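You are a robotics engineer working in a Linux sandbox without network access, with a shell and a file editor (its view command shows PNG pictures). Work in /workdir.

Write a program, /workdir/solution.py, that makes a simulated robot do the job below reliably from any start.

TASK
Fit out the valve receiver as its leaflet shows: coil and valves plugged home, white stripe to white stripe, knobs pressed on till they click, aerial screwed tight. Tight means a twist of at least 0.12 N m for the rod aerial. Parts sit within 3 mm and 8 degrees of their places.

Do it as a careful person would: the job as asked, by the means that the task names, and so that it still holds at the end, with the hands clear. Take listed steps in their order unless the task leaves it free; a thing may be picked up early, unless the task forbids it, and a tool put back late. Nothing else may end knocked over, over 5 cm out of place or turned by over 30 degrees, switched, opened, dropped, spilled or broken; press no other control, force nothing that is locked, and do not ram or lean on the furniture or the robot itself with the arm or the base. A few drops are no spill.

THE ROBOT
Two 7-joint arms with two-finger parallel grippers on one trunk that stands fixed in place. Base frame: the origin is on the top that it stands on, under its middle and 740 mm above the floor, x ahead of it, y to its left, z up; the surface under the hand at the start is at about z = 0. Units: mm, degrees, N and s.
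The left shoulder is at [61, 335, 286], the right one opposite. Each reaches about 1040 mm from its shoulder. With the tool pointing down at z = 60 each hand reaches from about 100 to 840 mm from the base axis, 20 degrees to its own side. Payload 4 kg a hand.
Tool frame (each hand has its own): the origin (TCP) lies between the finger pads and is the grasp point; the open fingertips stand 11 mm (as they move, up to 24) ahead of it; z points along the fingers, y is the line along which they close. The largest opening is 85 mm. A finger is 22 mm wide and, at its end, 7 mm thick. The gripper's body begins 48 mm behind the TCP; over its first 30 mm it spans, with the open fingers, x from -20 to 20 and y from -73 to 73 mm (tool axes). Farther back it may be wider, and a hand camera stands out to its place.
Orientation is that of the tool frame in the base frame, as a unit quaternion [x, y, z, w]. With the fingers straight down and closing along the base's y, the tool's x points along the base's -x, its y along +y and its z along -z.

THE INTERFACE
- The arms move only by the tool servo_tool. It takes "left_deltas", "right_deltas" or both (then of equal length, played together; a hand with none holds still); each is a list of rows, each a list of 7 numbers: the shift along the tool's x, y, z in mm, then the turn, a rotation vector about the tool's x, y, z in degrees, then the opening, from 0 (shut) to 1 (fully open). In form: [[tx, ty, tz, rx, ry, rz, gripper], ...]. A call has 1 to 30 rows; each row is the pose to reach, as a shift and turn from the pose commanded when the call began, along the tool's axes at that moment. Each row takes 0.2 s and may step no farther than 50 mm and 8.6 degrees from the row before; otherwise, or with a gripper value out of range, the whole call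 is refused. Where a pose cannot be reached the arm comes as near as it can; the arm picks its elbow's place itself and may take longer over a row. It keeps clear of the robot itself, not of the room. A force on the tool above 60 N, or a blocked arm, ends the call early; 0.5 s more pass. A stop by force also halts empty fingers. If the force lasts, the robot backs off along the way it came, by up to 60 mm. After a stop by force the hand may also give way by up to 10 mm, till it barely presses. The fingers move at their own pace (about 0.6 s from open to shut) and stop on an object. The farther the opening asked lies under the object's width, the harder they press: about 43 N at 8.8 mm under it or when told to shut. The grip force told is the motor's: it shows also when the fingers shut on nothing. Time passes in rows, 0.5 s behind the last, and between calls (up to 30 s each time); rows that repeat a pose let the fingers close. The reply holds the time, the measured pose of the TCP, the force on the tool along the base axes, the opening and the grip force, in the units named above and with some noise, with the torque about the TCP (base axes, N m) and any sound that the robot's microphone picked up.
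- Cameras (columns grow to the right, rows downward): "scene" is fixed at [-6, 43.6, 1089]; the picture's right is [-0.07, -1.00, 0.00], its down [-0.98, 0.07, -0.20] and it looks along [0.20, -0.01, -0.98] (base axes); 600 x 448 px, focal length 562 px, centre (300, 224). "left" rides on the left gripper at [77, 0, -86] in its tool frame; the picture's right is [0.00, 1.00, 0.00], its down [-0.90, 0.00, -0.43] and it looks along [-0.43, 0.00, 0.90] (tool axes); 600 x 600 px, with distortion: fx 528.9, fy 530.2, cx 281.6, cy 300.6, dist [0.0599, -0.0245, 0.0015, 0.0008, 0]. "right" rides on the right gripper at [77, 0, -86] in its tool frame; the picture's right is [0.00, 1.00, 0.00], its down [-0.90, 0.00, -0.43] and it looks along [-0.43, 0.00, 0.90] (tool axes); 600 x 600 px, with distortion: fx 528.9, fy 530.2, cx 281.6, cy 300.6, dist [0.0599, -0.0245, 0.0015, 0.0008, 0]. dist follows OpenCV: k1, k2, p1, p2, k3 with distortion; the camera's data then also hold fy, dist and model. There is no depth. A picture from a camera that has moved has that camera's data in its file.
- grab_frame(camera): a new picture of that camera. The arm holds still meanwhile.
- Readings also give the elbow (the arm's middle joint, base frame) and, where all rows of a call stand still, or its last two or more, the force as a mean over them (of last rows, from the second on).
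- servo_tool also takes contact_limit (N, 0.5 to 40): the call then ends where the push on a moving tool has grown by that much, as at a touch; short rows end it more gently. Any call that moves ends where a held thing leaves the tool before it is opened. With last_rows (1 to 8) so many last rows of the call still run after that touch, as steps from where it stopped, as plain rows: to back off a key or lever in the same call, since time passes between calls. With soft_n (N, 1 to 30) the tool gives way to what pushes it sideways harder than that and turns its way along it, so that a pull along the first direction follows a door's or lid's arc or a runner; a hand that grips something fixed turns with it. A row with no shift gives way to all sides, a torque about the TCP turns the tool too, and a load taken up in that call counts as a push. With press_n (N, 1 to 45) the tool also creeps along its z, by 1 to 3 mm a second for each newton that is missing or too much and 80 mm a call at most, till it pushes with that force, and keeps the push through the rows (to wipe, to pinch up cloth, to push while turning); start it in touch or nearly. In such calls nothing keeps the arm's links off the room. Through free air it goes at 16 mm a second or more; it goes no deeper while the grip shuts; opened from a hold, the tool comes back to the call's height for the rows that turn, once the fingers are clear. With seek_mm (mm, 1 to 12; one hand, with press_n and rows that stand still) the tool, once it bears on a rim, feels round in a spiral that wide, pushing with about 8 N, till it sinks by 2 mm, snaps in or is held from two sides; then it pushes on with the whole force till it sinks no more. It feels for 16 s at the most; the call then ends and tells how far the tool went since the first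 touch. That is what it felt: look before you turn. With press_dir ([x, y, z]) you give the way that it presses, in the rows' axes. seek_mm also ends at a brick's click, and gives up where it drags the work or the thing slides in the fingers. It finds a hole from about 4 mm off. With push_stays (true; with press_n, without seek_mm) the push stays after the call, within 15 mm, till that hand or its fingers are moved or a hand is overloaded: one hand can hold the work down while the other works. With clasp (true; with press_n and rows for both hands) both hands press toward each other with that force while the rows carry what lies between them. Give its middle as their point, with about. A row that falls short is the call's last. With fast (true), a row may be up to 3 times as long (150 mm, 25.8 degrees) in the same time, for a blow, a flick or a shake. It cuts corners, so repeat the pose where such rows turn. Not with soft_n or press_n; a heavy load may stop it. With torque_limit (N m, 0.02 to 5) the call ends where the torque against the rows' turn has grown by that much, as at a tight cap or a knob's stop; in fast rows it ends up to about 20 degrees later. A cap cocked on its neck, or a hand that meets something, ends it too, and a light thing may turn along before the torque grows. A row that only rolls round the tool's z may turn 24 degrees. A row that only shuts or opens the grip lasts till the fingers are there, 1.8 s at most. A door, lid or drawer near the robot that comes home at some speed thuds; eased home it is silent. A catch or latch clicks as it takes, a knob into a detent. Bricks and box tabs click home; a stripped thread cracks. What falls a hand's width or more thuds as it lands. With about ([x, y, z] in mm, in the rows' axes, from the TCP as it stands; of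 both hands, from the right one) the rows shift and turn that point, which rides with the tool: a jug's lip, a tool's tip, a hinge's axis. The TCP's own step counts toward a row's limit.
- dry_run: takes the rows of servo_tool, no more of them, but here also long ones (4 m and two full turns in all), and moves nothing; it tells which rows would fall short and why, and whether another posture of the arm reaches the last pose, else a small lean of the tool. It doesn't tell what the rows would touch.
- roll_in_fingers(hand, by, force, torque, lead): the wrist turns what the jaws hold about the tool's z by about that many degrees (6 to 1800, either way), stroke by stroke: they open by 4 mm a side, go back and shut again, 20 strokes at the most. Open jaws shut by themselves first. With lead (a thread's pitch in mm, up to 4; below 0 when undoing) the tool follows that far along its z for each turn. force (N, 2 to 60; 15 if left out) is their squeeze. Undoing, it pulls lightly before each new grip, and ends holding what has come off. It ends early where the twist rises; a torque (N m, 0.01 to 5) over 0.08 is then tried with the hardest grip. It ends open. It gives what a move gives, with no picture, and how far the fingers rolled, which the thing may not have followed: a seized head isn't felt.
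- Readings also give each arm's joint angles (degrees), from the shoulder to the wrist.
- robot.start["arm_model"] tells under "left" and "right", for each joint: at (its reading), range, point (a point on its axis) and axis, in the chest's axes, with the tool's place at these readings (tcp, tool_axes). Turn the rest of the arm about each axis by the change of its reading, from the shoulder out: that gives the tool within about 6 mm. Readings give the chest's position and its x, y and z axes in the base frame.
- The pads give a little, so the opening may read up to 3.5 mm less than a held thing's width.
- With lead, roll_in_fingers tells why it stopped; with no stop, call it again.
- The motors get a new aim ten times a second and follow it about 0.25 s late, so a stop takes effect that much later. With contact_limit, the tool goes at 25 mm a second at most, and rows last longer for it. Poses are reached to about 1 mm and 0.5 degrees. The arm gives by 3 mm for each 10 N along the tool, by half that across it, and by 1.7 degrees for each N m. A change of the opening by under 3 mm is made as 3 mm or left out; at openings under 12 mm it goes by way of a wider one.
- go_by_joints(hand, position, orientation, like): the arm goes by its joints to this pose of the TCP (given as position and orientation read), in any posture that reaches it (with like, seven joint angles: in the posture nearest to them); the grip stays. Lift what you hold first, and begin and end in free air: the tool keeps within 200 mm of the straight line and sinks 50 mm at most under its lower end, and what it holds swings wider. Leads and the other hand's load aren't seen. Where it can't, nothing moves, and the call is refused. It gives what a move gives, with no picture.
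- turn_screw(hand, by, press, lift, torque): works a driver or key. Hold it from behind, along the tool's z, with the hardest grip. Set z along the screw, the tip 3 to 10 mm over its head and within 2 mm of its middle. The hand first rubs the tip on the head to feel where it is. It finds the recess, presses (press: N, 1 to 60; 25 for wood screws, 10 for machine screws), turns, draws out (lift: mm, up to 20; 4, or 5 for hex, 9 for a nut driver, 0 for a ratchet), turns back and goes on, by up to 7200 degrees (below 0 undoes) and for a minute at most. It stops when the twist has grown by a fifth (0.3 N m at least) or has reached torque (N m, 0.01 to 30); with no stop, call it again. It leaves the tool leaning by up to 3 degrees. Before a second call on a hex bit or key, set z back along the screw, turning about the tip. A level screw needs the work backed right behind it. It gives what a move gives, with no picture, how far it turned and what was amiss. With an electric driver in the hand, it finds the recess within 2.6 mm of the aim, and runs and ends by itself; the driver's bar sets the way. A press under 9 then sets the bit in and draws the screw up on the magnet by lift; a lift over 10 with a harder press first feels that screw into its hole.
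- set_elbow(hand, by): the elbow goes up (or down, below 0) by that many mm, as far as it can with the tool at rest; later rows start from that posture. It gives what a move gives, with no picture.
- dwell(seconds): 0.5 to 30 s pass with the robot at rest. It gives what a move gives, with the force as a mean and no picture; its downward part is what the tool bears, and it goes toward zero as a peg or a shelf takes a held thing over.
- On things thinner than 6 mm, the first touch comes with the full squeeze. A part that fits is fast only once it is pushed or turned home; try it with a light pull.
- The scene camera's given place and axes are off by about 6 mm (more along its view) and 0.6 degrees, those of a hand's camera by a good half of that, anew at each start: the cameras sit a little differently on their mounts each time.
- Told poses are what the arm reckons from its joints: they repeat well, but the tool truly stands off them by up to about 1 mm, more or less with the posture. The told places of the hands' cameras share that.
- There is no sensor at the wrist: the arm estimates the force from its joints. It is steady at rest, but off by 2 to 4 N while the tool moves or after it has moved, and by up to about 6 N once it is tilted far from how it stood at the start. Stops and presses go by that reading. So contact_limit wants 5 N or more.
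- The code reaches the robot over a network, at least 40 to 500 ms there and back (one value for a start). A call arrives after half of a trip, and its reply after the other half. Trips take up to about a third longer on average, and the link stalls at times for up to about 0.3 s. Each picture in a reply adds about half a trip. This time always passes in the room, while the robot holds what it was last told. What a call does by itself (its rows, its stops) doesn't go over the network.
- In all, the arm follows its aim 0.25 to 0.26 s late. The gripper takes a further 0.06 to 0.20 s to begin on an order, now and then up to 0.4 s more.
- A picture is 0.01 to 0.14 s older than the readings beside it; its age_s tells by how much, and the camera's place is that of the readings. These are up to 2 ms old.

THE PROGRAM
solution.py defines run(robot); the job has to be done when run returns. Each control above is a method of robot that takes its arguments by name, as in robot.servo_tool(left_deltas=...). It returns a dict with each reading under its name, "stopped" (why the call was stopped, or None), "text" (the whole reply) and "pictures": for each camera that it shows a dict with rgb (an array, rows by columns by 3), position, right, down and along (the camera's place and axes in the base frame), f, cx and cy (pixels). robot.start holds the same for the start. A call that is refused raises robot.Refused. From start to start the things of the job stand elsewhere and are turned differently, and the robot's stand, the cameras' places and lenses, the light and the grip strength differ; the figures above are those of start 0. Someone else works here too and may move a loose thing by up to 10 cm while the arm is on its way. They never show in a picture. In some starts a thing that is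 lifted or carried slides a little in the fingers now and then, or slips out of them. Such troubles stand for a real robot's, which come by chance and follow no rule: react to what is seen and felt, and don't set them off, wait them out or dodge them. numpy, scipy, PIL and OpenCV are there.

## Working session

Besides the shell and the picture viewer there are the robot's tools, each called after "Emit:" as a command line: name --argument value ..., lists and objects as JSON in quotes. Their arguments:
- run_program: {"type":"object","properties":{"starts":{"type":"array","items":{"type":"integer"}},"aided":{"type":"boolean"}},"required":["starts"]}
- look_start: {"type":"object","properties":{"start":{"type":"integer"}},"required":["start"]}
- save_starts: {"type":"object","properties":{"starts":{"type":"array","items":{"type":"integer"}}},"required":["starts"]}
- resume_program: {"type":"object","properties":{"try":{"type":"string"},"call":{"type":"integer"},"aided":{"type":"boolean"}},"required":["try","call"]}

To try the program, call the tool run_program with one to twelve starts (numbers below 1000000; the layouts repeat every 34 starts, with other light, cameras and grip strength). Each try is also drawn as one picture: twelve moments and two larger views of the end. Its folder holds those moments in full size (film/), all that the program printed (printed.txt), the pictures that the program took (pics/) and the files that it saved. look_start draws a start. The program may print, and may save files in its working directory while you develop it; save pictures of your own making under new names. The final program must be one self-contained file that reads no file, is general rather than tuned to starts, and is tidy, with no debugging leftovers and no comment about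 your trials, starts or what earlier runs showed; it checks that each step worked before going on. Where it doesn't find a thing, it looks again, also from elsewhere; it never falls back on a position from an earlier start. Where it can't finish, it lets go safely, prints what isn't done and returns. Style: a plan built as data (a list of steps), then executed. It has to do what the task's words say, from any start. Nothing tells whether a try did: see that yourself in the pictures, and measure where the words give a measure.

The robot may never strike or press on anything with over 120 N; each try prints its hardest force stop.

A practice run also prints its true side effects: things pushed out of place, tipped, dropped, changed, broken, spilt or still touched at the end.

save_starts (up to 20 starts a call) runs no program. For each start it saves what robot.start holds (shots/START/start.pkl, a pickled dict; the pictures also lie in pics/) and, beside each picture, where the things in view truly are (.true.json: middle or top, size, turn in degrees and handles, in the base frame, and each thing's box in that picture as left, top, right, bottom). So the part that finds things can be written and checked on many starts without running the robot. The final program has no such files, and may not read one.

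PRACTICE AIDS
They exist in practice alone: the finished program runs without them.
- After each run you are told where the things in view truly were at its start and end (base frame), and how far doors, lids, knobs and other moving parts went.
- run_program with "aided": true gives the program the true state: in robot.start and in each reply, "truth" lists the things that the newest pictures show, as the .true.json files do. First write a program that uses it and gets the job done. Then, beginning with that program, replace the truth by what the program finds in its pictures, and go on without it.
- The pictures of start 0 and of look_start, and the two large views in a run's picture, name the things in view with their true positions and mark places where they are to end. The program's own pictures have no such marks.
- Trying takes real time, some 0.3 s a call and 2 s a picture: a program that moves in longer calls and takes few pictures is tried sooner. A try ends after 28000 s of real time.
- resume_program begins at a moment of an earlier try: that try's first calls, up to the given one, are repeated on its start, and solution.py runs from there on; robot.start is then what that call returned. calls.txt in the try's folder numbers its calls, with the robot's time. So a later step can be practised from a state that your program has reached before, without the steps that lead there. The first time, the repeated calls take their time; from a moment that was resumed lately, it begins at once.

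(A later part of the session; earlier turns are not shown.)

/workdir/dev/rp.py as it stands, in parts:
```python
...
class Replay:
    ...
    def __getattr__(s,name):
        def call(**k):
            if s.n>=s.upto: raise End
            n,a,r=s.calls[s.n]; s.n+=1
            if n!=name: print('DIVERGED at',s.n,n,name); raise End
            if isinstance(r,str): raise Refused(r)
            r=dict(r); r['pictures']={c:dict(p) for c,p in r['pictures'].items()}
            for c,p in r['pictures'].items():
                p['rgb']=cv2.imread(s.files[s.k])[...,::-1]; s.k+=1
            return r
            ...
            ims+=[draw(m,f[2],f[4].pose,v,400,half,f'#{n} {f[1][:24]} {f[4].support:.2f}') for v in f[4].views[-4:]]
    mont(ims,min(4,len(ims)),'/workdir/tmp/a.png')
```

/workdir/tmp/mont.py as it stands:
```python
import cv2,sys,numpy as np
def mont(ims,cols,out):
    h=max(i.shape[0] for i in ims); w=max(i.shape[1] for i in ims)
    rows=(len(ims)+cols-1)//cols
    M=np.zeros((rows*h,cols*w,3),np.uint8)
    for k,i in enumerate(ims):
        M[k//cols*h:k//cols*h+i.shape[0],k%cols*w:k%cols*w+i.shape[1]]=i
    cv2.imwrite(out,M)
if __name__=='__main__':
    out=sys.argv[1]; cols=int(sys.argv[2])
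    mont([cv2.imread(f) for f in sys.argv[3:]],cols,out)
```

Emit:
run_program --starts '[0,6,1,9,2,3,17,30,29,7,10,13]'

```text
start 0: the program ran to its end; ended at 5471 s after 2530 calls; force stops 0; side effects: none; picture: runs/025_start0/film.png
truly, at the start (base frame, mm): receiver cabinet middle [239.0, -116.0, 46.0], turned 170.0 degrees; green coil middle [420.0, -230.0, 25.0], turned 116.0 degrees; red valve middle [202.0, 335.0, 24.0], turned -22.0 degrees; gold valve middle [321.0, -365.0, 24.0], turned -178.0 degrees; silver valve middle [374.0, 271.0, 26.0], turned -101.0 degrees; clear valve middle [295.0, 285.0, 28.0], turned 54.0 degrees; small cream knob middle [454.0, 221.0, 19.0], turned 24.0 degrees; large orange knob middle [413.0, -357.0, 19.0], turned 14.0 degrees; rod aerial middle [231.0, -281.0, 88.0], turned 90.0 degrees; valve receiver leaflet middle [591.0, -51.0, 133.0], turned -89.0 degrees; beige work board middle [311.0, -36.0, 17.0], turned -90.0 degrees
truly, at the end (base frame, mm): receiver cabinet middle [239.0, -116.0, 46.0], turned 170.0 degrees; green coil middle [354.0, -172.0, 118.0], turned 170.0 degrees; red valve middle [293.0, -161.0, 123.0], turned 170.0 degrees; gold valve middle [232.0, -150.0, 122.0], turned 170.0 degrees; silver valve middle [670.0, 306.0, 17.0], turned -156.0 degrees; clear valve middle [295.0, 285.0, 28.0], turned 54.0 degrees; small cream knob middle [458.0, 216.0, 19.0], turned 21.0 degrees; large orange knob middle [413.0, -357.0, 19.0], turned 14.0 degrees; rod aerial middle [231.0, -281.0, 88.0], turned 90.0 degrees; folded yellow t-shirt middle [67.0, -655.0, 31.0], turned -89.0 degrees; folded yellow t-shirt middle [70.0, -651.0, 10.0], turned -91.0 degrees
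[489] Trouble: the silver valve slipped out of the left hand.
[1026] Trouble: the silver valve cannot be taken by its top.
[1453] Trouble: the silver valve cannot be taken by its top.
[1910] Trouble: the silver valve cannot be taken by its top.
[2343] Trouble: the silver valve cannot be taken by its top.
[2787] Trouble: the silver valve cannot be taken by its top.
[3236] Trouble: the silver valve cannot be taken by its top.
[3679] Trouble: the silver valve cannot be taken by its top.
[4130] Trouble: the silver valve cannot be taken by its top.
[4563] Trouble: the silver valve cannot be taken by its top.
[5012] Trouble: the silver valve cannot be taken by its top.
[5462] Trouble: the silver valve cannot be taken by its top.
[5471] Not done: plug in the silver valve; plug in the clear valve; press on the cream knob; press on the orange knob; screw on the aerial; take the hands clear.
cpu 2491 t 5471

start 6: the program ran to its end; ended at 1199 s after 512 calls; force stops 0; side effects: none; picture: runs/025_start6/film.png
truly, at the start (base frame, mm): receiver cabinet middle [283.0, -45.0, 49.0], turned -87.0 degrees; green coil middle [495.0, -163.0, 25.0], turned -62.0 degrees; red valve middle [197.0, 156.0, 24.0], turned -115.0 degrees; gold valve middle [500.0, -347.0, 24.0], turned -37.0 degrees; silver valve middle [395.0, 64.0, 26.0], turned 21.0 degrees; clear valve middle [519.0, 187.0, 28.0], turned 17.0 degrees; small cream knob middle [482.0, 237.0, 19.0], turned 2.0 degrees; large orange knob middle [298.0, -443.0, 19.0], turned -98.0 degrees; rod aerial middle [281.0, -331.0, 88.0], turned 90.0 degrees; valve receiver leaflet middle [644.0, -105.0, 133.0], turned -91.0 degrees; beige work board middle [361.0, -86.0, 17.0], turned -90.0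 degrees
truly, at the end (base frame, mm): receiver cabinet middle [283.0, -45.0, 49.0], turned -87.0 degrees; green coil middle [310.0, 81.0, 119.0], turned -87.0 degrees; red valve middle [313.0, 19.0, 124.0], turned -87.0 degrees; gold valve middle [317.0, -43.0, 124.0], turned -87.0 degrees; silver valve middle [320.0, -105.0, 129.0], turned -87.0 degrees; clear valve middle [324.0, -167.0, 133.0], turned -87.0 degrees; small cream knob middle [241.0, 53.0, 86.0], turned 178.0 degrees; large orange knob middle [249.0, -77.0, 86.0], turned -127.0 degrees; rod aerial middle [250.0, -171.0, 142.0], turned -66.0 degrees; folded yellow t-shirt middle [117.0, -705.0, 31.0], turned -89.0 degrees; folded yellow t-shirt middle [120.0, -701.0, 10.0], turned -91.0 degrees
[1199] The receiver is fitted out.
cpu 66 t 1199

start 1: the program ran to its end; ended at 1103 s after 484 calls; force stops 0; side effects: none; picture: runs/025_start1/film.png
truly, at the start (base frame, mm): receiver cabinet middle [294.0, 42.0, 49.0], turned 88.0 degrees; green coil middle [378.0, -382.0, 22.0], turned -165.0 degrees; red valve middle [153.0, -45.0, 24.0], turned 12.0 degrees; gold valve middle [323.0, -307.0, 24.0], turned 32.0 degrees; silver valve middle [275.0, 366.0, 26.0], turned -157.0 degrees; clear valve middle [378.0, 309.0, 28.0], turned -73.0 degrees; small cream knob middle [433.0, 201.0, 19.0], turned 28.0 degrees; large orange knob middle [425.0, -280.0, 19.0], turned -3.0 degrees; rod aerial middle [231.0, -231.0, 88.0], turned 90.0 degrees; valve receiver leaflet middle [588.0, -35.0, 133.0], turned -90.0 degrees; beige work board middle [311.0, 14.0, 17.0], turned -90.0 degrees
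truly, at the end (base frame, mm): receiver cabinet middle [295.0, 42.0, 49.0], turned 88.0 degrees; green coil middle [256.0, -81.0, 119.0], turned 88.0 degrees; red valve middle [258.0, -19.0, 124.0], turned 88.0 degrees; gold valve middle [261.0, 43.0, 124.0], turned 88.0 degrees; silver valve middle [263.0, 105.0, 129.0], turned 88.0 degrees; clear valve middle [265.0, 167.0, 133.0], turned 88.0 degrees; small cream knob middle [327.0, -59.0, 86.0], turned 126.0 degrees; large orange knob middle [332.0, 71.0, 86.0], turned 104.0 degrees; rod aerial middle [339.0, 165.0, 142.0], turned -162.0 degrees; folded yellow t-shirt middle [67.0, -605.0, 31.0], turned -89.0 degrees; folded yellow t-shirt middle [70.0, -601.0, 10.0], turned -91.0 degrees
[1102] The receiver is fitted out.
cpu 53 t 1102

start 9: the program ran to its end; ended at 1140 s after 470 calls; force stops 0; side effects: none; picture: runs/025_start9/film.png
truly, at the start (base frame, mm): receiver cabinet middle [360.0, -87.0, 49.0], turned 93.0 degrees; green coil middle [303.0, -443.0, 25.0], turned -176.0 degrees; red valve middle [208.0, 5.0, 24.0], turned 145.0 degrees; gold valve middle [356.0, -331.0, 61.0], turned -90.0 degrees; silver valve middle [491.0, 208.0, 26.0], turned 15.0 degrees; clear valve middle [361.0, 159.0, 70.0], turned -90.0 degrees; small cream knob middle [390.0, 261.0, 19.0], turned -142.0 degrees; large orange knob middle [385.0, -380.0, 19.0], turned 73.0 degrees; rod aerial middle [281.0, -331.0, 88.0], turned 90.0 degrees; valve receiver leaflet middle [640.0, -93.0, 133.0], turned -89.0 degrees; beige work board middle [361.0, -86.0, 17.0], turned -90.0 degrees
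truly, at the end (base frame, mm): receiver cabinet middle [361.0, -87.0, 49.0], turned 93.0 degrees; green coil middle [333.0, -212.0, 119.0], turned 93.0 degrees; red valve middle [330.0, -150.0, 124.0], turned 93.0 degrees; gold valve middle [327.0, -88.0, 124.0], turned 93.0 degrees; silver valve middle [324.0, -26.0, 129.0], turned 93.0 degrees; clear valve middle [321.0, 35.0, 133.0], turned 93.0 degrees; small cream knob middle [401.0, -185.0, 86.0], turned 7.0 degrees; large orange knob middle [395.0, -55.0, 86.0], turned -170.0 degrees; rod aerial middle [395.0, 39.0, 142.0], turned -57.0 degrees; folded yellow t-shirt middle [117.0, -705.0, 31.0], turned -89.0 degrees; folded yellow t-shirt middle [120.0, -701.0, 10.0], turned -91.0 degrees
[514] Trouble: the silver valve has shifted in the right hand.
[1140] The receiver is fitted out.
cpu 51 t 1140

start 2: the program ran to its end; ended at 1605 s after 684 calls; force stops 0; side effects: none; picture: runs/025_start2/film.png
truly, at the start (base frame, mm): receiver cabinet middle [273.0, -54.0, 46.0], turned 3.0 degrees; green coil middle [315.0, -384.0, 25.0], turned -85.0 degrees; red valve middle [230.0, 121.0, 24.0], turned 60.0 degrees; gold valve middle [386.0, -424.0, 24.0], turned -170.0 degrees; silver valve middle [397.0, 268.0, 26.0], turned 112.0 degrees; clear valve middle [500.0, 91.0, 27.0], turned -61.0 degrees; small cream knob middle [295.0, 232.0, 19.0], turned -56.0 degrees; large orange knob middle [506.0, -361.0, 19.0], turned -128.0 degrees; rod aerial middle [281.0, -331.0, 88.0], turned 90.0 degrees; valve receiver leaflet middle [637.0, -100.0, 133.0], turned -90.0 degrees; beige work board middle [361.0, -86.0, 17.0], turned -90.0 degrees
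truly, at the end (base frame, mm): receiver cabinet middle [273.0, -54.0, 46.0], turned 3.0 degrees; green coil middle [147.0, -26.0, 114.0], turned 3.0 degrees; red valve middle [208.0, -23.0, 120.0], turned 3.0 degrees; gold valve middle [270.0, -20.0, 122.0], turned 3.0 degrees; silver valve middle [331.0, -16.0, 128.0], turned 3.0 degrees; clear valve middle [394.0, -15.0, 133.0], turned 3.0 degrees; small cream knob middle [174.0, -95.0, 82.0], turned 46.0 degrees; large orange knob middle [242.0, -59.0, 80.0], turned -147.0 degrees; rod aerial middle [281.0, -331.0, 88.0], turned 90.0 degrees; folded yellow t-shirt middle [117.0, -705.0, 31.0], turned -89.0 degrees; folded yellow t-shirt middle [120.0, -701.0, 10.0], turned -91.0 degrees
[348] Trouble: the red valve does not go into its place.
[375] Trouble: the stripe of the red valve does not show.
[392] Trouble: the stripe of the red valve does not show.
[450] Trouble: the red valve does not go into its place.
[537] Trouble: the red valve has shifted in the right hand.
[1056] Trouble: the orange knob slipped out of the right hand.
[1128] Trouble: the orange knob slipped out of the right hand.
[1244] Trouble: the orange knob does not go into its place.
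[1285] Trouble: the orange knob does not go into its place.
[1328] Trouble: the orange knob slipped out of the right hand.
[1359] Trouble: there is no room to take hold of the orange knob.
[1386] Trouble: there is no room to take hold of the orange knob.
[1470] Trouble: the orange knob slipped out of the right hand.
[1543] Trouble: the orange knob does not show in the right hand.
[1547] Trouble: the orange knob does not show in the right hand.
[1581] Trouble: the orange knob does not go into its place.
[1597] Trouble: the orange knob slipped out of the right hand.
[1605] Not done: press on the orange knob; screw on the aerial; take the hands clear.
cpu 92 t 1605

start 3: the program ran to its end; ended at 1256 s after 550 calls; force stops 0; side effects: none; picture: runs/025_start3/film.png
truly, at the start (base frame, mm): receiver cabinet middle [266.0, 64.0, 46.0], turned 13.0 degrees; green coil middle [507.0, -241.0, 25.0], turned -22.0 degrees; red valve middle [193.0, 272.0, 24.0], turned -23.0 degrees; gold valve middle [445.0, -314.0, 24.0], turned -114.0 degrees; silver valve middle [484.0, 96.0, 26.0], turned 109.0 degrees; clear valve middle [447.0, 356.0, 28.0], turned 70.0 degrees; small cream knob middle [371.0, 315.0, 19.0], turned -166.0 degrees; large orange knob middle [474.0, -94.0, 19.0], turned -168.0 degrees; rod aerial middle [281.0, -231.0, 88.0], turned 90.0 degrees; beige work board middle [361.0, 14.0, 17.0], turned -90.0 degrees; valve receiver leaflet middle [647.0, 27.0, 133.0], turned -90.0 degrees
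truly, at the end (base frame, mm): receiver cabinet middle [266.0, 64.0, 46.0], turned 13.0 degrees; green coil middle [136.0, 68.0, 113.0], turned 13.0 degrees; red valve middle [197.0, 83.0, 120.0], turned 13.0 degrees; gold valve middle [257.0, 97.0, 121.0], turned 13.0 degrees; silver valve middle [317.0, 112.0, 128.0], turned 13.0 degrees; clear valve middle [377.0, 126.0, 133.0], turned 13.0 degrees; small cream knob middle [177.0, 6.0, 82.0], turned -130.0 degrees; large orange knob middle [303.0, 36.0, 84.0], turned -60.0 degrees; rod aerial middle [394.0, 54.0, 142.0], turned -37.0 degrees; folded yellow t-shirt middle [117.0, -605.0, 31.0], turned -89.0 degrees; folded yellow t-shirt middle [120.0, -601.0, 10.0], turned -91.0 degrees
[317] Trouble: the left arm does not reach the place of the red valve.
[392] Trouble: the red valve has shifted in the right hand.
[869] Trouble: the orange knob slipped out of the right hand.
[1256] The receiver is fitted out.
cpu 58 t 1256

start 17: the program ran to its end; ended at 1598 s after 550 calls; force stops 0; side effects: none; picture: runs/025_start17/film.png
truly, at the start (base frame, mm): receiver cabinet middle [321.0, 14.0, 49.0], turned -90.0 degrees; green coil middle [417.0, -124.0, 25.0], turned -176.0 degrees; red valve middle [139.0, 58.0, 24.0], turned 70.0 degrees; gold valve middle [440.0, 26.0, 24.0], turned 15.0 degrees; silver valve middle [437.0, 314.0, 26.0], turned 22.0 degrees; clear valve middle [390.0, 403.0, 25.0], turned 47.0 degrees; small cream knob middle [440.0, 155.0, 19.0], turned -53.0 degrees; large orange knob middle [322.0, -330.0, 19.0], turned -2.0 degrees; rod aerial middle [231.0, -231.0, 88.0], turned 90.0 degrees; valve receiver leaflet middle [592.0, 46.0, 133.0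], turned -89.0 degrees; beige work board middle [311.0, 14.0, 17.0], turned -90.0 degrees
truly, at the end (base frame, mm): receiver cabinet middle [321.0, 15.0, 49.0], turned -90.0 degrees; green coil middle [355.0, 139.0, 119.0], turned -90.0 degrees; red valve middle [355.0, 77.0, 124.0], turned -90.0 degrees; gold valve middle [355.0, 15.0, 125.0], turned -90.0 degrees; silver valve middle [355.0, -47.0, 129.0], turned -90.0 degrees; clear valve middle [355.0, -109.0, 133.0], turned -90.0 degrees; small cream knob middle [285.0, 115.0, 86.0], turned -42.0 degrees; large orange knob middle [285.0, -15.0, 86.0], turned -37.0 degrees; rod aerial middle [281.0, -109.0, 142.0], turned -179.0 degrees; folded yellow t-shirt middle [67.0, -605.0, 31.0], turned -89.0 degrees; folded yellow t-shirt middle [70.0, -601.0, 10.0], turned -91.0 degrees
[265] Trouble: the green coil has shifted in the left hand.
[740] Trouble: the silver valve has shifted in the right hand.
[792] Trouble: the silver valve has shifted in the right hand.
[846] Trouble: the silver valve has shifted in the right hand.
[1033] Trouble: the clear valve has shifted in the right hand.
[1598] The receiver is fitted out.
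cpu 71 t 1598

start 30: the program ran to its end; ended at 300 s after 138 calls; force stops 0; side effects: none; picture: runs/025_start30/film.png
truly, at the start (base frame, mm): receiver cabinet middle [317.0, -173.0, 49.0], turned 15.0 degrees; green coil middle [299.0, -415.0, 25.0], turned 173.0 degrees; red valve middle [258.0, 267.0, 24.0], turned -18.0 degrees; gold valve middle [485.0, -375.0, 24.0], turned 116.0 degrees; silver valve middle [283.0, 244.0, 26.0], turned 153.0 degrees; clear valve middle [423.0, 252.0, 28.0], turned 137.0 degrees; small cream knob middle [463.0, 12.0, 19.0], turned 90.0 degrees; large orange knob middle [419.0, -440.0, 19.0], turned 45.0 degrees; rod aerial middle [271.0, -328.0, 88.0], turned 92.0 degrees; valve receiver leaflet middle [643.0, -104.0, 133.0], turned -91.0 degrees; beige work board middle [344.0, -81.0, 17.0], turned -88.0 degrees
truly, at the end (base frame, mm): receiver cabinet middle [317.0, -173.0, 49.0], turned 15.0 degrees; green coil middle [189.0, -175.0, 119.0], turned 15.0 degrees; red valve middle [246.0, 272.0, 24.0], turned 160.0 degrees; gold valve middle [485.0, -375.0, 24.0], turned 117.0 degrees; silver valve middle [283.0, 244.0, 26.0], turned 153.0 degrees; clear valve middle [423.0, 252.0, 28.0], turned 137.0 degrees; small cream knob middle [463.0, 12.0, 19.0], turned 90.0 degrees; large orange knob middle [419.0, -441.0, 19.0], turned 45.0 degrees; rod aerial middle [271.0, -328.0, 88.0], turned 92.0 degrees
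[248] Trouble: the right arm finds no free way.
[252] Trouble: the right arm finds no free way.
[256] Trouble: the right arm finds no free way.
[261] Trouble: the right arm finds no free way.
[265] Trouble: the right arm finds no free way.
[269] Trouble: the right arm finds no free way.
[274] Trouble: the right arm finds no free way.
[278] Trouble: the right arm finds no free way.
[282] Trouble: the left arm finds no free way.
[286] Trouble: the left arm finds no free way.
[290] Trouble: the left arm finds no free way.
[295] Trouble: the left arm finds no free way.
[300] Not done: plug in the red valve; plug in the gold valve; plug in the silver valve; plug in the clear valve; press on the cream knob; press on the orange knob; screw on the aerial; take the hands clear.
cpu 75 t 300

start 29: the program ran to its end; ended at 3855 s after 1858 calls; force stops 0; side effects: none; picture: runs/025_start29/film.png
truly, at the start (base frame, mm): receiver cabinet middle [415.0, -4.0, 49.0], turned -95.0 degrees; green coil middle [286.0, -389.0, 24.0], turned -172.0 degrees; red valve middle [225.0, 57.0, 24.0], turned -138.0 degrees; gold valve middle [409.0, -344.0, 24.0], turned 14.0 degrees; silver valve middle [474.0, 327.0, 26.0], turned -128.0 degrees; clear valve middle [393.0, 182.0, 28.0], turned -96.0 degrees; small cream knob middle [363.0, 316.0, 19.0], turned 52.0 degrees; large orange knob middle [476.0, -313.0, 19.0], turned 121.0 degrees; rod aerial middle [270.0, -249.0, 88.0], turned 89.0 degrees; beige work board middle [353.0, -5.0, 17.0], turned -91.0 degrees; valve receiver leaflet middle [637.0, 0.0, 133.0], turned -90.0 degrees
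truly, at the end (base frame, mm): receiver cabinet middle [416.0, -4.0, 49.0], turned -95.0 degrees; green coil middle [461.0, 116.0, 119.0], turned -95.0 degrees; red valve middle [456.0, 54.0, 124.0], turned -95.0 degrees; gold valve middle [450.0, -7.0, 125.0], turned -95.0 degrees; silver valve middle [444.0, -69.0, 129.0], turned -95.0 degrees; clear valve middle [253.0, -4.0, 66.0], turned 102.0 degrees; small cream knob middle [365.0, 316.0, 19.0], turned 52.0 degrees; large orange knob middle [477.0, -313.0, 19.0], turned 121.0 degrees; rod aerial middle [271.0, -248.0, 88.0], turned 89.0 degrees; folded yellow t-shirt middle [117.0, -605.0, 31.0], turned -89.0 degrees; folded yellow t-shirt middle [120.0, -601.0, 10.0], turned -91.0 degrees
[705] Trouble: the clear valve is not where it was.
[1114] Trouble: the clear valve cannot be taken by its top.
[1307] Trouble: the clear valve is not where it was.
[1778] Trouble: the clear valve cannot be taken by its top.
[1827] Trouble: the clear valve is not where it was.
[1966] Trouble: the clear valve is not where it was.
[2040] Trouble: the clear valve is not where it was.
[2242] Trouble: the clear valve is not where it was.
[2359] Trouble: the clear valve is not where it was.
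[2812] Trouble: the clear valve cannot be taken by its top.
[3320] Trouble: the clear valve cannot be taken by its top.
[3829] Trouble: the clear valve cannot be taken by its top.
[3855] Not done: plug in the clear valve; press on the cream knob; press on the orange knob; screw on the aerial; take the hands clear.
cpu 928 t 3855

start 7: the program ran to its end; ended at 1126 s after 491 calls; force stops 0; side effects: none; picture: runs/025_start7/film.png
truly, at the start (base frame, mm): receiver cabinet middle [285.0, 49.0, 49.0], turned 97.0 degrees; green coil middle [451.0, -276.0, 25.0], turned 128.0 degrees; red valve middle [198.0, 329.0, 24.0], turned 10.0 degrees; gold valve middle [479.0, -106.0, 24.0], turned 55.0 degrees; silver valve middle [468.0, 302.0, 26.0], turned -55.0 degrees; clear valve middle [398.0, 208.0, 28.0], turned -110.0 degrees; small cream knob middle [491.0, 212.0, 19.0], turned -36.0 degrees; large orange knob middle [395.0, -333.0, 19.0], turned 6.0 degrees; rod aerial middle [281.0, -231.0, 88.0], turned 90.0 degrees; beige work board middle [361.0, 14.0, 17.0], turned -90.0 degrees; valve receiver leaflet middle [643.0, 105.0, 133.0], turned -89.0 degrees
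truly, at the end (base frame, mm): receiver cabinet middle [286.0, 49.0, 49.0], turned 97.0 degrees; green coil middle [268.0, -78.0, 119.0], turned 97.0 degrees; red valve middle [260.0, -16.0, 124.0], turned 97.0 degrees; gold valve middle [252.0, 45.0, 124.0], turned 97.0 degrees; silver valve middle [244.0, 107.0, 129.0], turned 97.0 degrees; clear valve middle [236.0, 168.0, 133.0], turned 97.0 degrees; small cream knob middle [334.0, -45.0, 86.0], turned 121.0 degrees; large orange knob middle [318.0, 84.0, 86.0], turned -147.0 degrees; rod aerial middle [310.0, 177.0, 142.0], turned -23.0 degrees; folded yellow t-shirt middle [117.0, -605.0, 31.0], turned -89.0 degrees; folded yellow t-shirt middle [120.0, -601.0, 10.0], turned -91.0 degrees
[1126] The receiver is fitted out.
cpu 61 t 1126

start 10: the program ran to its end; ended at 1103 s after 579 calls; force stops 0; side effects: none; picture: runs/025_start10/film.png
truly, at the start (base frame, mm): receiver cabinet middle [296.0, -108.0, 49.0], turned 134.0 degrees; green coil middle [407.0, -288.0, 25.0], turned -23.0 degrees; red valve middle [205.0, 168.0, 24.0], turned 21.0 degrees; gold valve middle [420.0, -472.0, 24.0], turned 25.0 degrees; silver valve middle [472.0, 166.0, 26.0], turned -127.0 degrees; clear valve middle [404.0, 192.0, 28.0], turned 143.0 degrees; small cream knob middle [339.0, 239.0, 19.0], turned 126.0 degrees; large orange knob middle [296.0, -507.0, 19.0], turned -98.0 degrees; rod aerial middle [281.0, -381.0, 88.0], turned 90.0 degrees; valve receiver leaflet middle [639.0, -216.0, 133.0], turned -90.0 degrees; beige work board middle [361.0, -136.0, 17.0], turned -90.0 degrees
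truly, at the end (base frame, mm): receiver cabinet middle [296.0, -108.0, 49.0], turned 134.0 degrees; green coil middle [357.0, -221.0, 119.0], turned 134.0 degrees; red valve middle [315.0, -176.0, 124.0], turned 134.0 degrees; gold valve middle [272.0, -131.0, 124.0], turned 134.0 degrees; silver valve middle [229.0, -86.0, 129.0], turned 134.0 degrees; clear valve middle [404.0, 192.0, 28.0], turned 143.0 degrees; small cream knob middle [339.0, 239.0, 19.0], turned 126.0 degrees; large orange knob middle [296.0, -507.0, 19.0], turned -98.0 degrees; rod aerial middle [281.0, -381.0, 88.0], turned 90.0 degrees; folded yellow t-shirt middle [117.0, -755.0, 31.0], turned -89.0 degrees; folded yellow t-shirt middle [120.0, -751.0, 10.0], turned -91.0 degrees
[574] Trouble: the silver valve does not go home.
[799] Trouble: the right hand did not get hold of the clear valve.
[819] Trouble: the right hand did not get hold of the clear valve.
[838] Trouble: the right hand did not get hold of the clear valve.
[860] Trouble: the right hand did not get hold of the clear valve.
[912] Trouble: the right hand did not get hold of the clear valve.
[933] Trouble: the right hand did not get hold of the clear valve.
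[963] Trouble: the right hand did not get hold of the clear valve.
[984] Trouble: the right hand did not get hold of the clear valve.
[1028] Trouble: the right hand did not get hold of the clear valve.
[1064] Trouble: the right hand did not get hold of the clear valve.
[1085] Trouble: the right hand did not get hold of the clear valve.
[1097] Trouble: there is no room to take hold of the clear valve.
[1102] Not done: plug in the clear valve; press on the cream knob; press on the orange knob; screw on the aerial; take the hands clear.
cpu 83 t 1102

start 13: the program ran to its end; ended at 1383 s after 601 calls; force stops 0; side effects: none; picture: runs/025_start13/film.png
truly, at the start (base frame, mm): receiver cabinet middle [289.0, -41.0, 49.0], turned -4.0 degrees; green coil middle [442.0, -295.0, 25.0], turned 2.0 degrees; red valve middle [195.0, 163.0, 24.0], turned -113.0 degrees; gold valve middle [350.0, -326.0, 24.0], turned 95.0 degrees; silver valve middle [307.0, 163.0, 26.0], turned -68.0 degrees; clear valve middle [260.0, 288.0, 28.0], turned -2.0 degrees; small cream knob middle [277.0, 333.0, 19.0], turned -166.0 degrees; large orange knob middle [236.0, -414.0, 19.0], turned -31.0 degrees; rod aerial middle [231.0, -281.0, 88.0], turned 90.0 degrees; valve receiver leaflet middle [587.0, -50.0, 133.0], turned -90.0 degrees; beige work board middle [311.0, -36.0, 17.0], turned -90.0 degrees
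truly, at the end (base frame, mm): receiver cabinet middle [289.0, -41.0, 49.0], turned -4.0 degrees; green coil middle [168.0, 2.0, 119.0], turned -4.0 degrees; red valve middle [230.0, -3.0, 124.0], turned -4.0 degrees; gold valve middle [292.0, -8.0, 124.0], turned -4.0 degrees; silver valve middle [354.0, -12.0, 129.0], turned -4.0 degrees; clear valve middle [415.0, -17.0, 133.0], turned -4.0 degrees; small cream knob middle [187.0, -70.0, 86.0], turned -96.0 degrees; large orange knob middle [316.0, -80.0, 86.0], turned -75.0 degrees; rod aerial middle [410.0, -91.0, 142.0], turned 154.0 degrees; folded yellow t-shirt middle [67.0, -655.0, 31.0], turned -89.0 degrees; folded yellow t-shirt middle [70.0, -651.0, 10.0], turned -91.0 degrees
[411] Trouble: the gold valve has shifted in the left hand.
[562] Trouble: the silver valve has shifted in the right hand.
[610] Trouble: the silver valve has shifted in the right hand.
[657] Trouble: the silver valve has shifted in the right hand.
[682] Trouble: the stripe of the silver valve does not show.
[801] Trouble: the silver valve does not go into its place.
[1384] The receiver is fitted out.
cpu 59 t 1384
```

```bash
cd /workdir; tmp/L 025 30 195 257 150 | grep -v "pic \|confirm\|find " | cut -c1-150 | tail -36; echo; tmp/L 025 10 60 130 150 | grep "find clear\|find silver"; tmp/L 025 10 740 825 150 | grep -v "pic \|dry" | cut -c1-150 | tail -32
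```

```text
 245.6 #100 servo r [243.5 298.5 85.2] J [73 59 -3 51 2 70 86] F [-0.2 -1.6 -1.5] w 0.0 35.5 tz 0.03 
 247.5 #101 servo r [242.4 298.2 244.2] J [73 54 -4 32 3 94 86] F [1.5 0.9 -0.4] w 0.0 35.1 tz -0.04 
 247.5 > pick_up red valve
 247.5 > close_in red valve
 247.5 choose_grasp red valve right cost 12 [-26.4 9.2 -0.] w 0/0 at [251. 278.7 67.3] lean 0 on part [-38.6 -3. 44.5]
 247.5 #102 dry every row is in reach
 247.5 #103 dry every row is in reach
 247.5 #104 dry every row is in reach
 247.5 > look_twice right
 247.5 TROUBLE the right arm finds no free way
 247.5 PRINT Trouble: the right arm finds no free way.
 247.5 > recover 
 252.1 #105 servo r [242.8 297.9 287.5] J [73 56 -4 19 3 104 87] F [0.5 -0.2 -0.7] w 0.0 35.3 tz 0.26 
 252.1 > push_home red valve
 252.1 > pick_up red valve
 252.1 > close_in red valve
 252.1 choose_grasp red valve right cost 12 [-26.4 9.2 -0.] w 0/0 at [251. 278.7 67.3] lean 0 on part [-38.6 -3. 44.5]
 252.1 #106 dry der); short by 17.0 mm and 70.0 degrees; another posture of the arm reaches the last pose)
 252.1 #107 dry der); short by 57.0 mm and 64.0 degrees; another posture of the arm reaches the last pose)
 252.1 #108 dry der); short by 75.0 mm and 61.0 degrees; another posture of the arm reaches the last pose)
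 252.1 > look_twice right
 252.1 TROUBLE the right arm finds no free way
 252.1 PRINT Trouble: the right arm finds no free way.
 252.1 > recover 
 256.5 #109 servo r [242.8 297.8 287.1] J [73 56 -4 19 3 104 87] F [0.5 -0.1 -0.8] w 0.0 35.4 tz 0.28 
 256.5 > push_home red valve
 256.5 > pick_up red valve
 256.5 > close_in red valve
 256.5 choose_grasp red valve right cost 14 [-26.4 9.2 -0.] w 0/0 at [245.8 263.6 67.] lean 0 on part [-38.6 -3. 28.5]
 256.5 #110 dry every row is in reach
 256.5 #111 dry every row is in reach
 256.5 #112 dry every row is in reach
 256.5 > look_twice right
 256.5 TROUBLE the right arm finds no free way
 256.5 PRINT Trouble: the right arm finds no free way.
 256.5 > recover 

 84.4 find silver valve True 0.43 [495.6 132.3 24.5] [-57 82 4]
 84.4 find clear valve True 0.47 [409.8 236.7 24.3] [-16 -98 11]
 114.5 find clear valve True 0.29 [559.4 -345.6 27.2] [-5 98 17]
 801.8 #374 servo r [538.2 -344.9 243.3] J [27 24 39 94 -14 60 -166] F [-0.6 0.5 -0.3] w 56.1 0.0 tz -0.03 
 801.8 > push_home clear valve
 801.8 > pick_up clear valve
 801.8 > close_in clear valve
 801.8 choose_grasp clear valve right cost 12 w 42/62 at [546.2 -348.3 106.4] lean 8 on part [-0. 0. 80.1]
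 803.2 #375 servo r [538.1 -344.9 242.9] J [27 24 39 94 -14 60 -166] F [-0.6 0.4 -0.3] w 62.0 0.0 tz -0.04 
 803.2 > look_twice right
 805.2 #379 go_by r [518.8 -266.4 245.2] J [30 20 26 96 -5 59 -169] F [0.6 0.1 -1.8] w 62.0 0.1 tz -0.03 
 807.6 #381 go_by r [539. -344.6 245.2] J [1 21 1 92 4 59 -168] F [-0.7 1.6 -0.4] w 62.0 0.1 tz -0.06 
 807.6 confirm clear valve True 0.34 [554.6 -352.4 28.1] [-12 7 99]
 807.6 confirm clear valve True 0.39 [553.8 -352.6 29.7] [-14 8 99]
 807.6 choose_grasp clear valve right cost 12 w 42/62 at [542.4 -346.6 108.8] lean 9 on part [0. -0. 80.1]
 809.4 #383 servo r [533.4 -342.6 244.8] J [2 20 1 94 5 58 -169] F [0.6 -0.6 1.] w 62.0 0.0 tz -0.06 
 810.8 #384 servo r [533.4 -342.2 167.8] J [7 26 9 102 0 44 -165] F [-1.1 -0.2 -1.2] w 62.0 0.0 tz 0.08 
 810.8 confirm clear valve True 0.32 [554.7 -354.1 29.3] [-12 7 99]
 810.8 confirm clear valve True 0.32 [555.6 -355.6 28.7] [-13 9 99]
 810.8 choose_grasp clear valve right cost 12 w 42/62 at [545.4 -348.6 107.8] lean 9 on part [0. 0. 80.1]
 812.7 #386 servo r [538.1 -342.9 167.2] J [10 27 11 101 0 46 -166] F [-1. 0.1 -1.] w 62.0 0.1 tz -0.02 
 816.1 #387 servo r [545.3 -348.4 107.8] J [13 33 17 104 -7 37 -159] F [0.9 -0.1 -0.2] w 62.0 0.1 tz 0.06 {'cl': 8}
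 817.6 #388 servo r [545.3 -348.4 107.8] J [13 33 17 104 -7 37 -159] F [1. -0.3 -0.2] w 0.0 28.8 tz 0.06 
 818.9 #389 servo r [545.3 -348.4 107.8] J [13 33 17 104 -7 37 -159] F [0.9 -0.4 -0.2] w 55.5 0.2 tz 0.08 
 818.9 TROUBLE the right hand did not get hold of the clear valve
 818.9 PRINT Trouble: the right hand did not get hold of the clear valve.
 818.9 > recover 
 820.2 #390 servo r [537.6 -343.8 167.6] J [15 27 20 101 -6 46 -160] F [1.1 -0.3 0.] w 55.5 0.1 tz -0.11 
 821.6 #391 servo r [538. -343.5 244.9] J [17 22 22 94 -4 59 -161] F [1.9 -1.2 -0.3] w 55.5 0.1 tz -0.05 
 821.6 > push_home clear valve
 821.6 > pick_up clear valve
 821.6 > close_in clear valve
 821.6 choose_grasp clear valve right cost 12 w 42/62 at [545.4 -348.6 107.8] lean 9 on part [0. 0. 80.1]
 823.0 #392 servo r [537.9 -343.4 244.5] J [17 22 22 94 -4 59 -161] F [1.7 -1.2 -0.2] w 61.7 0.2 tz -0.05 
 823.0 > look_twice right
```

```bash
cd /workdir && grep -n "clear valve" runs/025_start10/log.txt | grep "find\|confirm" | head -14 | sed -E 's/ +/ /g' | cut -c1-120;  grep -n "clear valve" runs/025_start29/log.txt | grep "find\|confirm" | head -8 | sed -E 's/ +/ /g' | cut -c1-120; cat > tmp/pp.py <<'E'
import sys; sys.path.insert(0,'dev')
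from rp import *
d=sys.argv[1]; ns=[int(x) for x in sys.argv[2].split(',')]; size=int(sys.argv[3]) if len(sys.argv)>3 else 450; cols=int(sys.argv[4]) if len(sys.argv)>4 else 3
R=Replay(d); k=0; ims=[]; idx={}
for i,(n,a,r) in enumerate(R.calls):
    if isinstance(r,str): continue
    for c in r['pictures']: idx[i+1]=R.files[k]; k+=1
for n in ns:
    j=min(idx,key=lambda j:abs(j-n)); im=cv2.resize(cv2.imread(idx[j]),(size,size),interpolation=cv2.INTER_AREA); cv2.putText(im,f'#{j}',(3,14),0,0.5,(0,255,255),1); ims.append(im)
mont(ims,min(cols,len(ims)),'/workdir/tmp/a.png')
E
grep "pic" runs/025_start10/log.txt | sed -n '11,14p' | tr '\n' ' '; python tmp/pp.py runs/025_start10 2,382,385 500
```

```text
36: 84.4 find clear valve True 0.47 [409.8 236.7 24.3] [-16 -98 11]
53: 109.9 confirm clear valve True 0.24 [408.9 230.6 25. ] [-16 -98 11]
62: 114.5 confirm clear valve False 0.24 [408.9 230.6 25. ] [-16 -98 11]
63: 114.5 find clear valve True 0.29 [ 559.4 -345.6 27.2] [-5 98 17]
497: 705.4 confirm clear valve True 0.30 [ 558.4 -342.1 30. ] [ 2 99 12]
502: 713.6 confirm clear valve True 0.26 [ 558.1 -341.5 34.7] [ 3 100 3]
524: 744.2 confirm clear valve False 0.13 [ 544.1 -341. 34.7] [ 3 100 3]
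525: 744.2 find clear valve True 0.31 [ 541.3 -314.2 25.5] [ 1 -3 100]
526: 744.2 confirm clear valve True 0.31 [ 541.5 -313.9 25.5] [ 1 -3 100]
539: 779.9 confirm clear valve False 0.23 [ 541.5 -313.9 25.5] [ 1 -3 100]
540: 779.9 find clear valve True 0.45 [ 556.6 -351.4 26.5] [-9 -5 99]
541: 779.9 confirm clear valve True 0.47 [ 556.5 -351.1 29.3] [-11 -5 99]
551: 787.6 confirm clear valve True 0.36 [ 555.9 -352. 29.3] [-15 -3 99]
552: 787.6 confirm clear valve True 0.40 [ 556.7 -350.1 26.7] [-13 2 99]
36: 80.6 find clear valve True 0.38 [347.9 181.6 19.1] [99 0 11]
319: 449.1 confirm clear valve True 0.40 [346.9 180.9 24.7] [100 1 6]
327: 452.7 confirm clear valve True 0.41 [347. 180.9 24.9] [100 1 6]
406: 568.9 confirm clear valve True 0.40 [347.1 182.3 23.2] [100 0 7]
407: 568.9 confirm clear valve True 0.39 [347.1 182.2 23.2] [100 0 7]
413: 574.7 confirm clear valve True 0.40 [347.4 182.2 23.6] [100 0 9]
414: 574.7 confirm clear valve True 0.40 [347.4 182.2 23.6] [100 1 9]
436: 598.7 confirm clear valve True 0.39 [347.5 183.5 23.4] [100 1 9]
  84.4   > pick_up green coil  108.3         #30 pic right  109.9         #32 pic right  114.5       #35 pic right 
```

View /workdir/tmp/a.png

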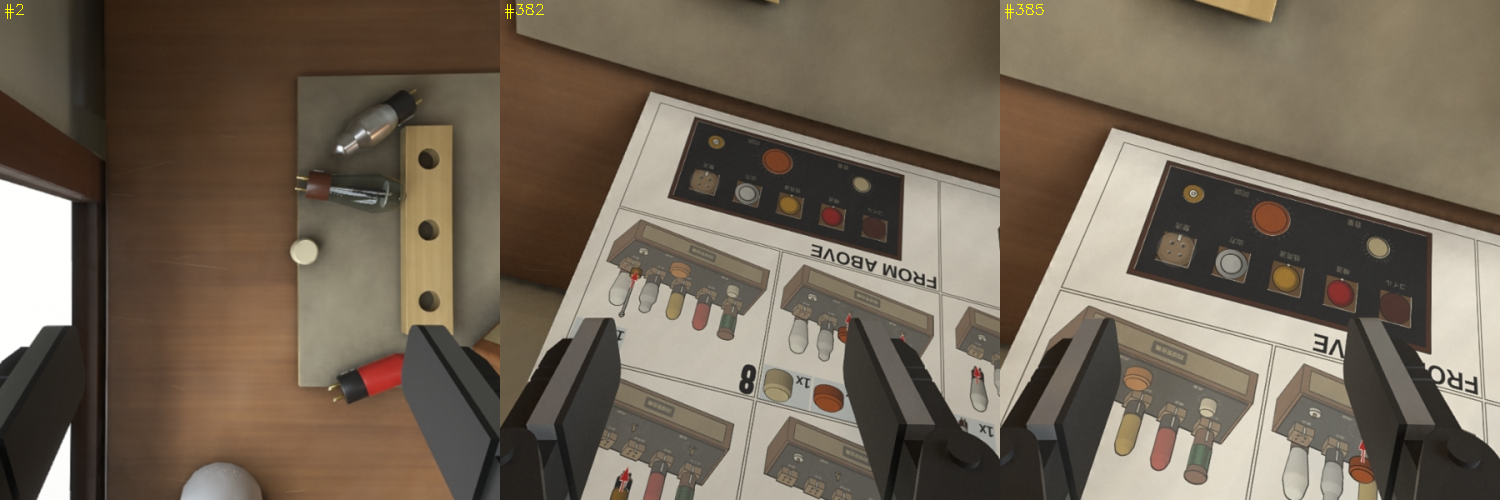

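```bash
cd /workdir && tmp/L 025 29 560 900 150 | grep "choose\|clear valve\|TROUBLE\|put_down\|hand_over\|cl'" | grep -v "> " | cut -c1-150 | head -40; echo; tmp/L 025 0 470 700 150 | grep "choose\|silver valve\|TROUBLE\|put_down\|hand_over\|cl'" | grep -v "> " | cut -c1-150 | head -30;  grep "pic" runs/025_start29/log.txt | awk '$1>560 && $1<720' | tr -s ' \n' ' '; echo; grep "pic" runs/025_start0/log.txt | awk '$1>470 && $1<640' | tr -s ' \n' ' '
```

```text
 568.9 confirm clear valve True 0.40 [347.1 182.3 23.2] [100 0 7]
 568.9 confirm clear valve True 0.39 [347.1 182.2 23.2] [100 0 7]
 568.9 choose_grasp clear valve left cost 28 [-0. 16. -0.] w 0/0 at [397.5 185.3 70.] lean 0 on part [-43. 3. 53.7]
 574.7 confirm clear valve True 0.40 [347.4 182.2 23.6] [100 0 9]
 574.7 confirm clear valve True 0.40 [347.4 182.2 23.6] [100 1 9]
 574.7 choose_grasp clear valve left cost 28 [-0.1 16. -0.] w 0/0 at [397.3 185.5 71.4] lean 0 on part [-42.9 3. 54.2]
 583.9 #279 servo l [397.8 185.6 71.1] J [24 30 1 120 -1 31 -112] F [-1.7 1.8 -0.4] w 0.0 32.2 tz 0.05 {'cl': 5.0} STOP
 585.1 #280 servo l [397.8 185.5 71.1] J [24 30 1 120 -1 31 -112] F [-1.7 1.9 -0.4] w 0.0 31.9 tz 0.04 {'cl': 5.0} STOP
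 592.3 choose_grasp clear valve left cost 29 [-0.1 28. -0.] w 0/0 at [397.3 187.5 71.4] lean 0 on part [-42.9 -3. 54.2]
 598.7 confirm clear valve True 0.39 [347.5 183.5 23.4] [100 1 9]
 598.7 confirm clear valve True 0.39 [347.4 183.4 23.4] [100 0 8]
 598.7 choose_grasp clear valve left cost 29 [-0.1 28. -0.] w 0/0 at [397.7 180.6 70.6] lean 0 on part [-43. -3. 53.9]
 604.7 confirm clear valve True 0.40 [347.4 183.3 23.3] [100 1 9]
 604.7 confirm clear valve True 0.40 [347.4 183.3 23.2] [100 1 9]
 604.7 choose_grasp clear valve left cost 28 [-0.2 28. -0.] w 0/0 at [397.4 180.7 71.1] lean 0 on part [-42.9 -3.1 54.2]
 613.4 #297 servo l [397.4 180.3 70.6] J [24 30 1 120 0 31 -113] F [-0.4 0.1 -1.7] w 0.0 31.8 tz 0.13 {'cl': 5.0} STOP
 614.7 #298 servo l [397.6 180.2 70.6] J [24 30 1 120 0 31 -113] F [-1. 0.4 -2.] w 0.0 33.1 tz 0.24 {'cl': 5.0} STOP
 623.0 choose_grasp clear valve left cost 29 [0.1 -20. 0.] w 0/0 at [405.1 200.7 72.9] lean 0 on part [-44. 2.9 62.2]
 643.0 confirm clear valve True 0.44 [347.9 194.7 21.6] [100 0 9]
 643.0 confirm clear valve True 0.44 [348. 194.7 21.3] [100 0 9]
 643.0 choose_grasp clear valve left cost 37 [0. -8. 0.] w 0/0 at [397.9 191.9 69.1] lean 0 on part [-42.9 -3. 54.2]
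 647.7 confirm clear valve True 0.42 [348.2 194.8 21.6] [100 0 9]
 647.7 confirm clear valve True 0.42 [348.2 194.8 21.6] [100 0 9]
 647.7 choose_grasp clear valve left cost 35 [-0. 20. -0.] w 0/0 at [398.1 191.9 69.4] lean 0 on part [-42.9 -3. 54.2]
 655.0 #316 servo l [398. 192.3 72.2] J [21 29 -2 120 2 30 156] F [-1.7 0.8 0.1] w 0.0 32.2 tz 0.04 {'cl': 5.0} STOP
 656.2 #317 servo l [398.2 192.3 72.2] J [21 29 -2 120 2 30 156] F [-1.7 0.9 -0.3] w 0.0 32.8 tz 0.04 {'cl': 5.0} STOP
 663.6 choose_grasp clear valve left cost 19 [0. -28. 0.] w 0/0 at [398.1 207.9 69.4] lean 0 on part [-42.9 3. 54.2]
 673.1 confirm clear valve False 0.18 [348.2 204.8 21.6] [100 0 9]
 673.1 find clear valve True 0.47 [349.3 199.7 23.3] [99 -11 9]
 673.1 confirm clear valve True 0.47 [349.3 199.7 23.3] [99 -11 9]
 673.1 choose_grasp clear valve left cost 35 [3. 27.8 -0.] w 0/0 at [398.8 191.4 70.9] lean 0 on part [-43. -2.8 54.1]
 680.8 confirm clear valve True 0.48 [349.5 199.9 23.1] [99 -11 9]
 680.8 confirm clear valve True 0.48 [349.5 199.9 23.1] [99 -11 9]
 680.8 choose_grasp clear valve left cost 32 [3.2 27.8 0.] w 0/0 at [398.8 191.3 70.8] lean 0 on part [-43. -2.8 54.2]
 689.6 #334 servo l [398.8 191.1 70.7] J [20 30 -3 120 2 30 72] F [-0.6 0.7 1.7] w 0.0 32.1 tz 0.23 {'cl': 5.0} STOP
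 690.8 #335 servo l [398.9 191. 70.7] J [20 30 -3 120 2 30 72] F [-1.1 1.2 1.7] w 0.0 32.3 tz 0.22 {'cl': 5.0} STOP
 699.0 choose_grasp clear valve left cost 20 [-3.2 -27.8 -0.] w 0/0 at [401.1 211.1 70.8] lean 0 on part [-42.9 3.2 54.2]
 704.7 confirm clear valve False 0.12 [351.1 213.8 23.1] [99 -11 9]
 704.7 find clear valve False 0.12 [351.1 213.8 23.1] [99 -11 9]
 704.7 confirm clear valve False 0.12 [351.1 213.8 23.1] [99 -11 9]

 475.8 confirm silver valve True 0.39 [410.6 251.9 24.9] [-87 49 2]
 475.8 confirm silver valve True 0.39 [410.6 251.9 25.] [-87 49 2]
 475.8 choose_grasp silver valve left cost 18 w 29/49 at [405.2 264. 43.] lean 24 on part [-17.7 -7.9 11.]
 479.3 confirm silver valve True 0.39 [411.5 251.9 27.7] [-88 48 1]
 479.3 confirm silver valve True 0.39 [411.5 251.9 27.6] [-88 48 1]
 479.3 choose_grasp silver valve left cost 16 w 29/49 at [405.2 263. 42.8] lean 24 on part [-15. -6.7 11.]
 484.8 #242 servo l [405.1 263. 42.4] J [-8 40 -3 114 -25 44 55] F [-1.3 -1.1 2.7] w 49.7 0.2 tz -0.17 {'cl': 8}
 489.0 TROUBLE the silver valve slipped out of the left hand
 489.0 PRINT Trouble: the silver valve slipped out of the left hand.
 512.0 find silver valve True 0.34 [515.3 -99.8 20.2] [-16 98 13]
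 512.0 choose_grasp silver valve right cost 34 [-27.6 -4.5 -0.] w 0/0 at [509.1 -43. 69.6] lean 0 on part [-41.4 -3. 63.1]
 535.3 confirm silver valve True 0.44 [514.1 -100.5 19.5] [-11 98 15]
 535.3 choose_grasp silver valve right cost 34 [-27.8 -3.2 -0.] w 0/0 at [510.7 -44. 70.1] lean 0 on part [-41.4 -2.7 63.6]
 541.7 confirm silver valve True 0.45 [514.2 -100.2 18.9] [-11 98 16]
 541.7 choose_grasp silver valve right cost 34 [-27.8 -3.2 -0.] w 0/0 at [510.6 -43.7 69.6] lean 0 on part [-41.4 -2.7 63.7]
 550.2 #271 servo r [509.9 -43.1 74.3] J [31 44 -2 86 2 50 153] F [-2.2 0.2 3.2] w 0.0 34.9 tz 0.01 {'cl': 5.0} STOP
 551.6 #272 servo r [510. -43.4 73.] J [31 44 -2 86 2 50 153] F [-0.9 0.1 0.] w 0.0 34.5 tz 0.02 {'cl': 5.0} STOP
 559.8 choose_grasp silver valve right cost 27 w 28/48 at [480.1 -24.9 46.8] lean 36 on part [-15.3 11.3 82.]
 585.3 confirm silver valve False 0.19 [500.3 -101.8 18.9] [-11 98 16]
 585.3 find silver valve True 0.34 [509.4 -101.7 37.7] [-8 100 -3]
 585.3 confirm silver valve True 0.35 [507.8 -102.1 40.3] [-7 100 -6]
 585.3 choose_grasp silver valve right cost 27 [-27.9 -1.9 -0.] w 0/0 at [507.8 -57.1 79.5] lean 0 on part [-41.5 -3. 42.7]
 610.7 confirm silver valve True 0.36 [511.8 -101.1 43.9] [-7 100 -6]
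 610.7 confirm silver valve True 0.36 [511.8 -101.2 44.4] [-8 100 -6]
 610.7 choose_grasp silver valve right cost 20 [-27.9 -2.1 -0.] w 0/0 at [511.4 -56.2 83.4] lean 0 on part [-41.5 -3. 42.6]
 619.3 confirm silver valve True 0.33 [511.9 -100.8 44.9] [-8 99 -7]
 619.3 confirm silver valve True 0.32 [510.7 -98.5 48.] [-9 100 1]
 619.3 choose_grasp silver valve right cost 15 [-27.9 -2.5 -0.] w 0/0 at [509.7 -54.5 89.9] lean 0 on part [-41.6 -3. 44.2]
 631.3 #300 servo r [509.8 -54.4 84.8] J [30 43 -3 87 3 50 152] F [-1.1 0.8 1.2] w 0.0 33.9 tz 0.1 {'cl': 5.0}
 639.3 choose_grasp silver valve right cost 20 w 29/42 at [489.1 -89.5 63.] lean 24 on part [-15. 6.7 11.]
 567.5 #271 pic left 568.9 #273 pic left 574.7 #276 pic left 592.3 > pick_up clear valve 597.3 #289 pic left 598.7 #291 pic left 604.7 #294 pic left 623.0 > pick_up clear valve 641.6 #308 pic left 643.0 #310 pic left 647.7 #313 pic left 663.6 > pick_up clear valve 671.7 #326 pic left 673.1 #328 pic left 680.8 #331 pic left 699.0 > pick_up clear valve 703.3 #344 pic left 704.7 #346 pic left 704.7 > pick_up clear valve 713.2 #349 pic left 717.8 #352 pic right 
 474.4 #235 pic left 475.8 #237 pic left 479.3 #240 pic left 489.9 > pick_up silver valve 494.6 #249 pic left 498.0 #251 pic right 504.0 #253 pic right 512.0 #256 pic left 533.9 #263 pic right 535.3 #265 pic right 541.7 #268 pic right 559.8 > pick_up silver valve 568.0 #282 pic right 585.3 #285 pic right 609.2 #292 pic right 610.7 #294 pic right 619.3 #297 pic right 639.3 > pick_up silver valve 
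```

```bash
cd /workdir && python tmp/pp.py runs/025_start29 273,276,313,346 375 4 && cp tmp/a.png tmp/b.png && python tmp/pp.py runs/025_start0 240,249,256,265 375 4 && python - <<'E'
import cv2,numpy as np
cv2.imwrite('tmp/a.png',np.vstack([cv2.imread('tmp/b.png'),cv2.imread('tmp/a.png')]))
E
tmp/L 025 0 484 490 170
```

```text
 484.8 #242 servo l [405.1 263. 42.4] J [-8 40 -3 114 -25 44 55] F [-1.3 -1.1 2.7] w 49.7 0.2 tz -0.17 {'cl': 8}
 486.0 #243 servo l [405.1 263. 42.5] J [-8 40 -3 114 -25 44 55] F [-1.4 -1.4 3.1] w 30.0 42.8 tz -0.17 
 487.5 #244 servo l [405.8 263.7 67.8] J [-8 37 -2 113 -24 47 53] F [-1. -0.5 0.3] w 30.0 43.0 tz -0.21 
 489.0 #245 servo l [405. 262.8 214.4] J [-7 21 -1 104 -20 70 43] F [0.5 -0.1 -0.3] w 0.0 32.2 tz -0.37 stopped in row 5 (left hand): the held thing left the tool; the co
 489.0 TROUBLE the silver valve slipped out of the left hand
 489.0 PRINT Trouble: the silver valve slipped out of the left hand.
 489.0 > recover 
 489.9 #246 servo l [405.1 262.7 244.7] J [-7 19 -1 101 -19 75 42] F [0.9 1.4 -0.1] w 0.0 32.8 tz -0.13 
 489.9 > push_home silver valve
 489.9 > pick_up silver valve
 489.9 > find_again silver valve
```

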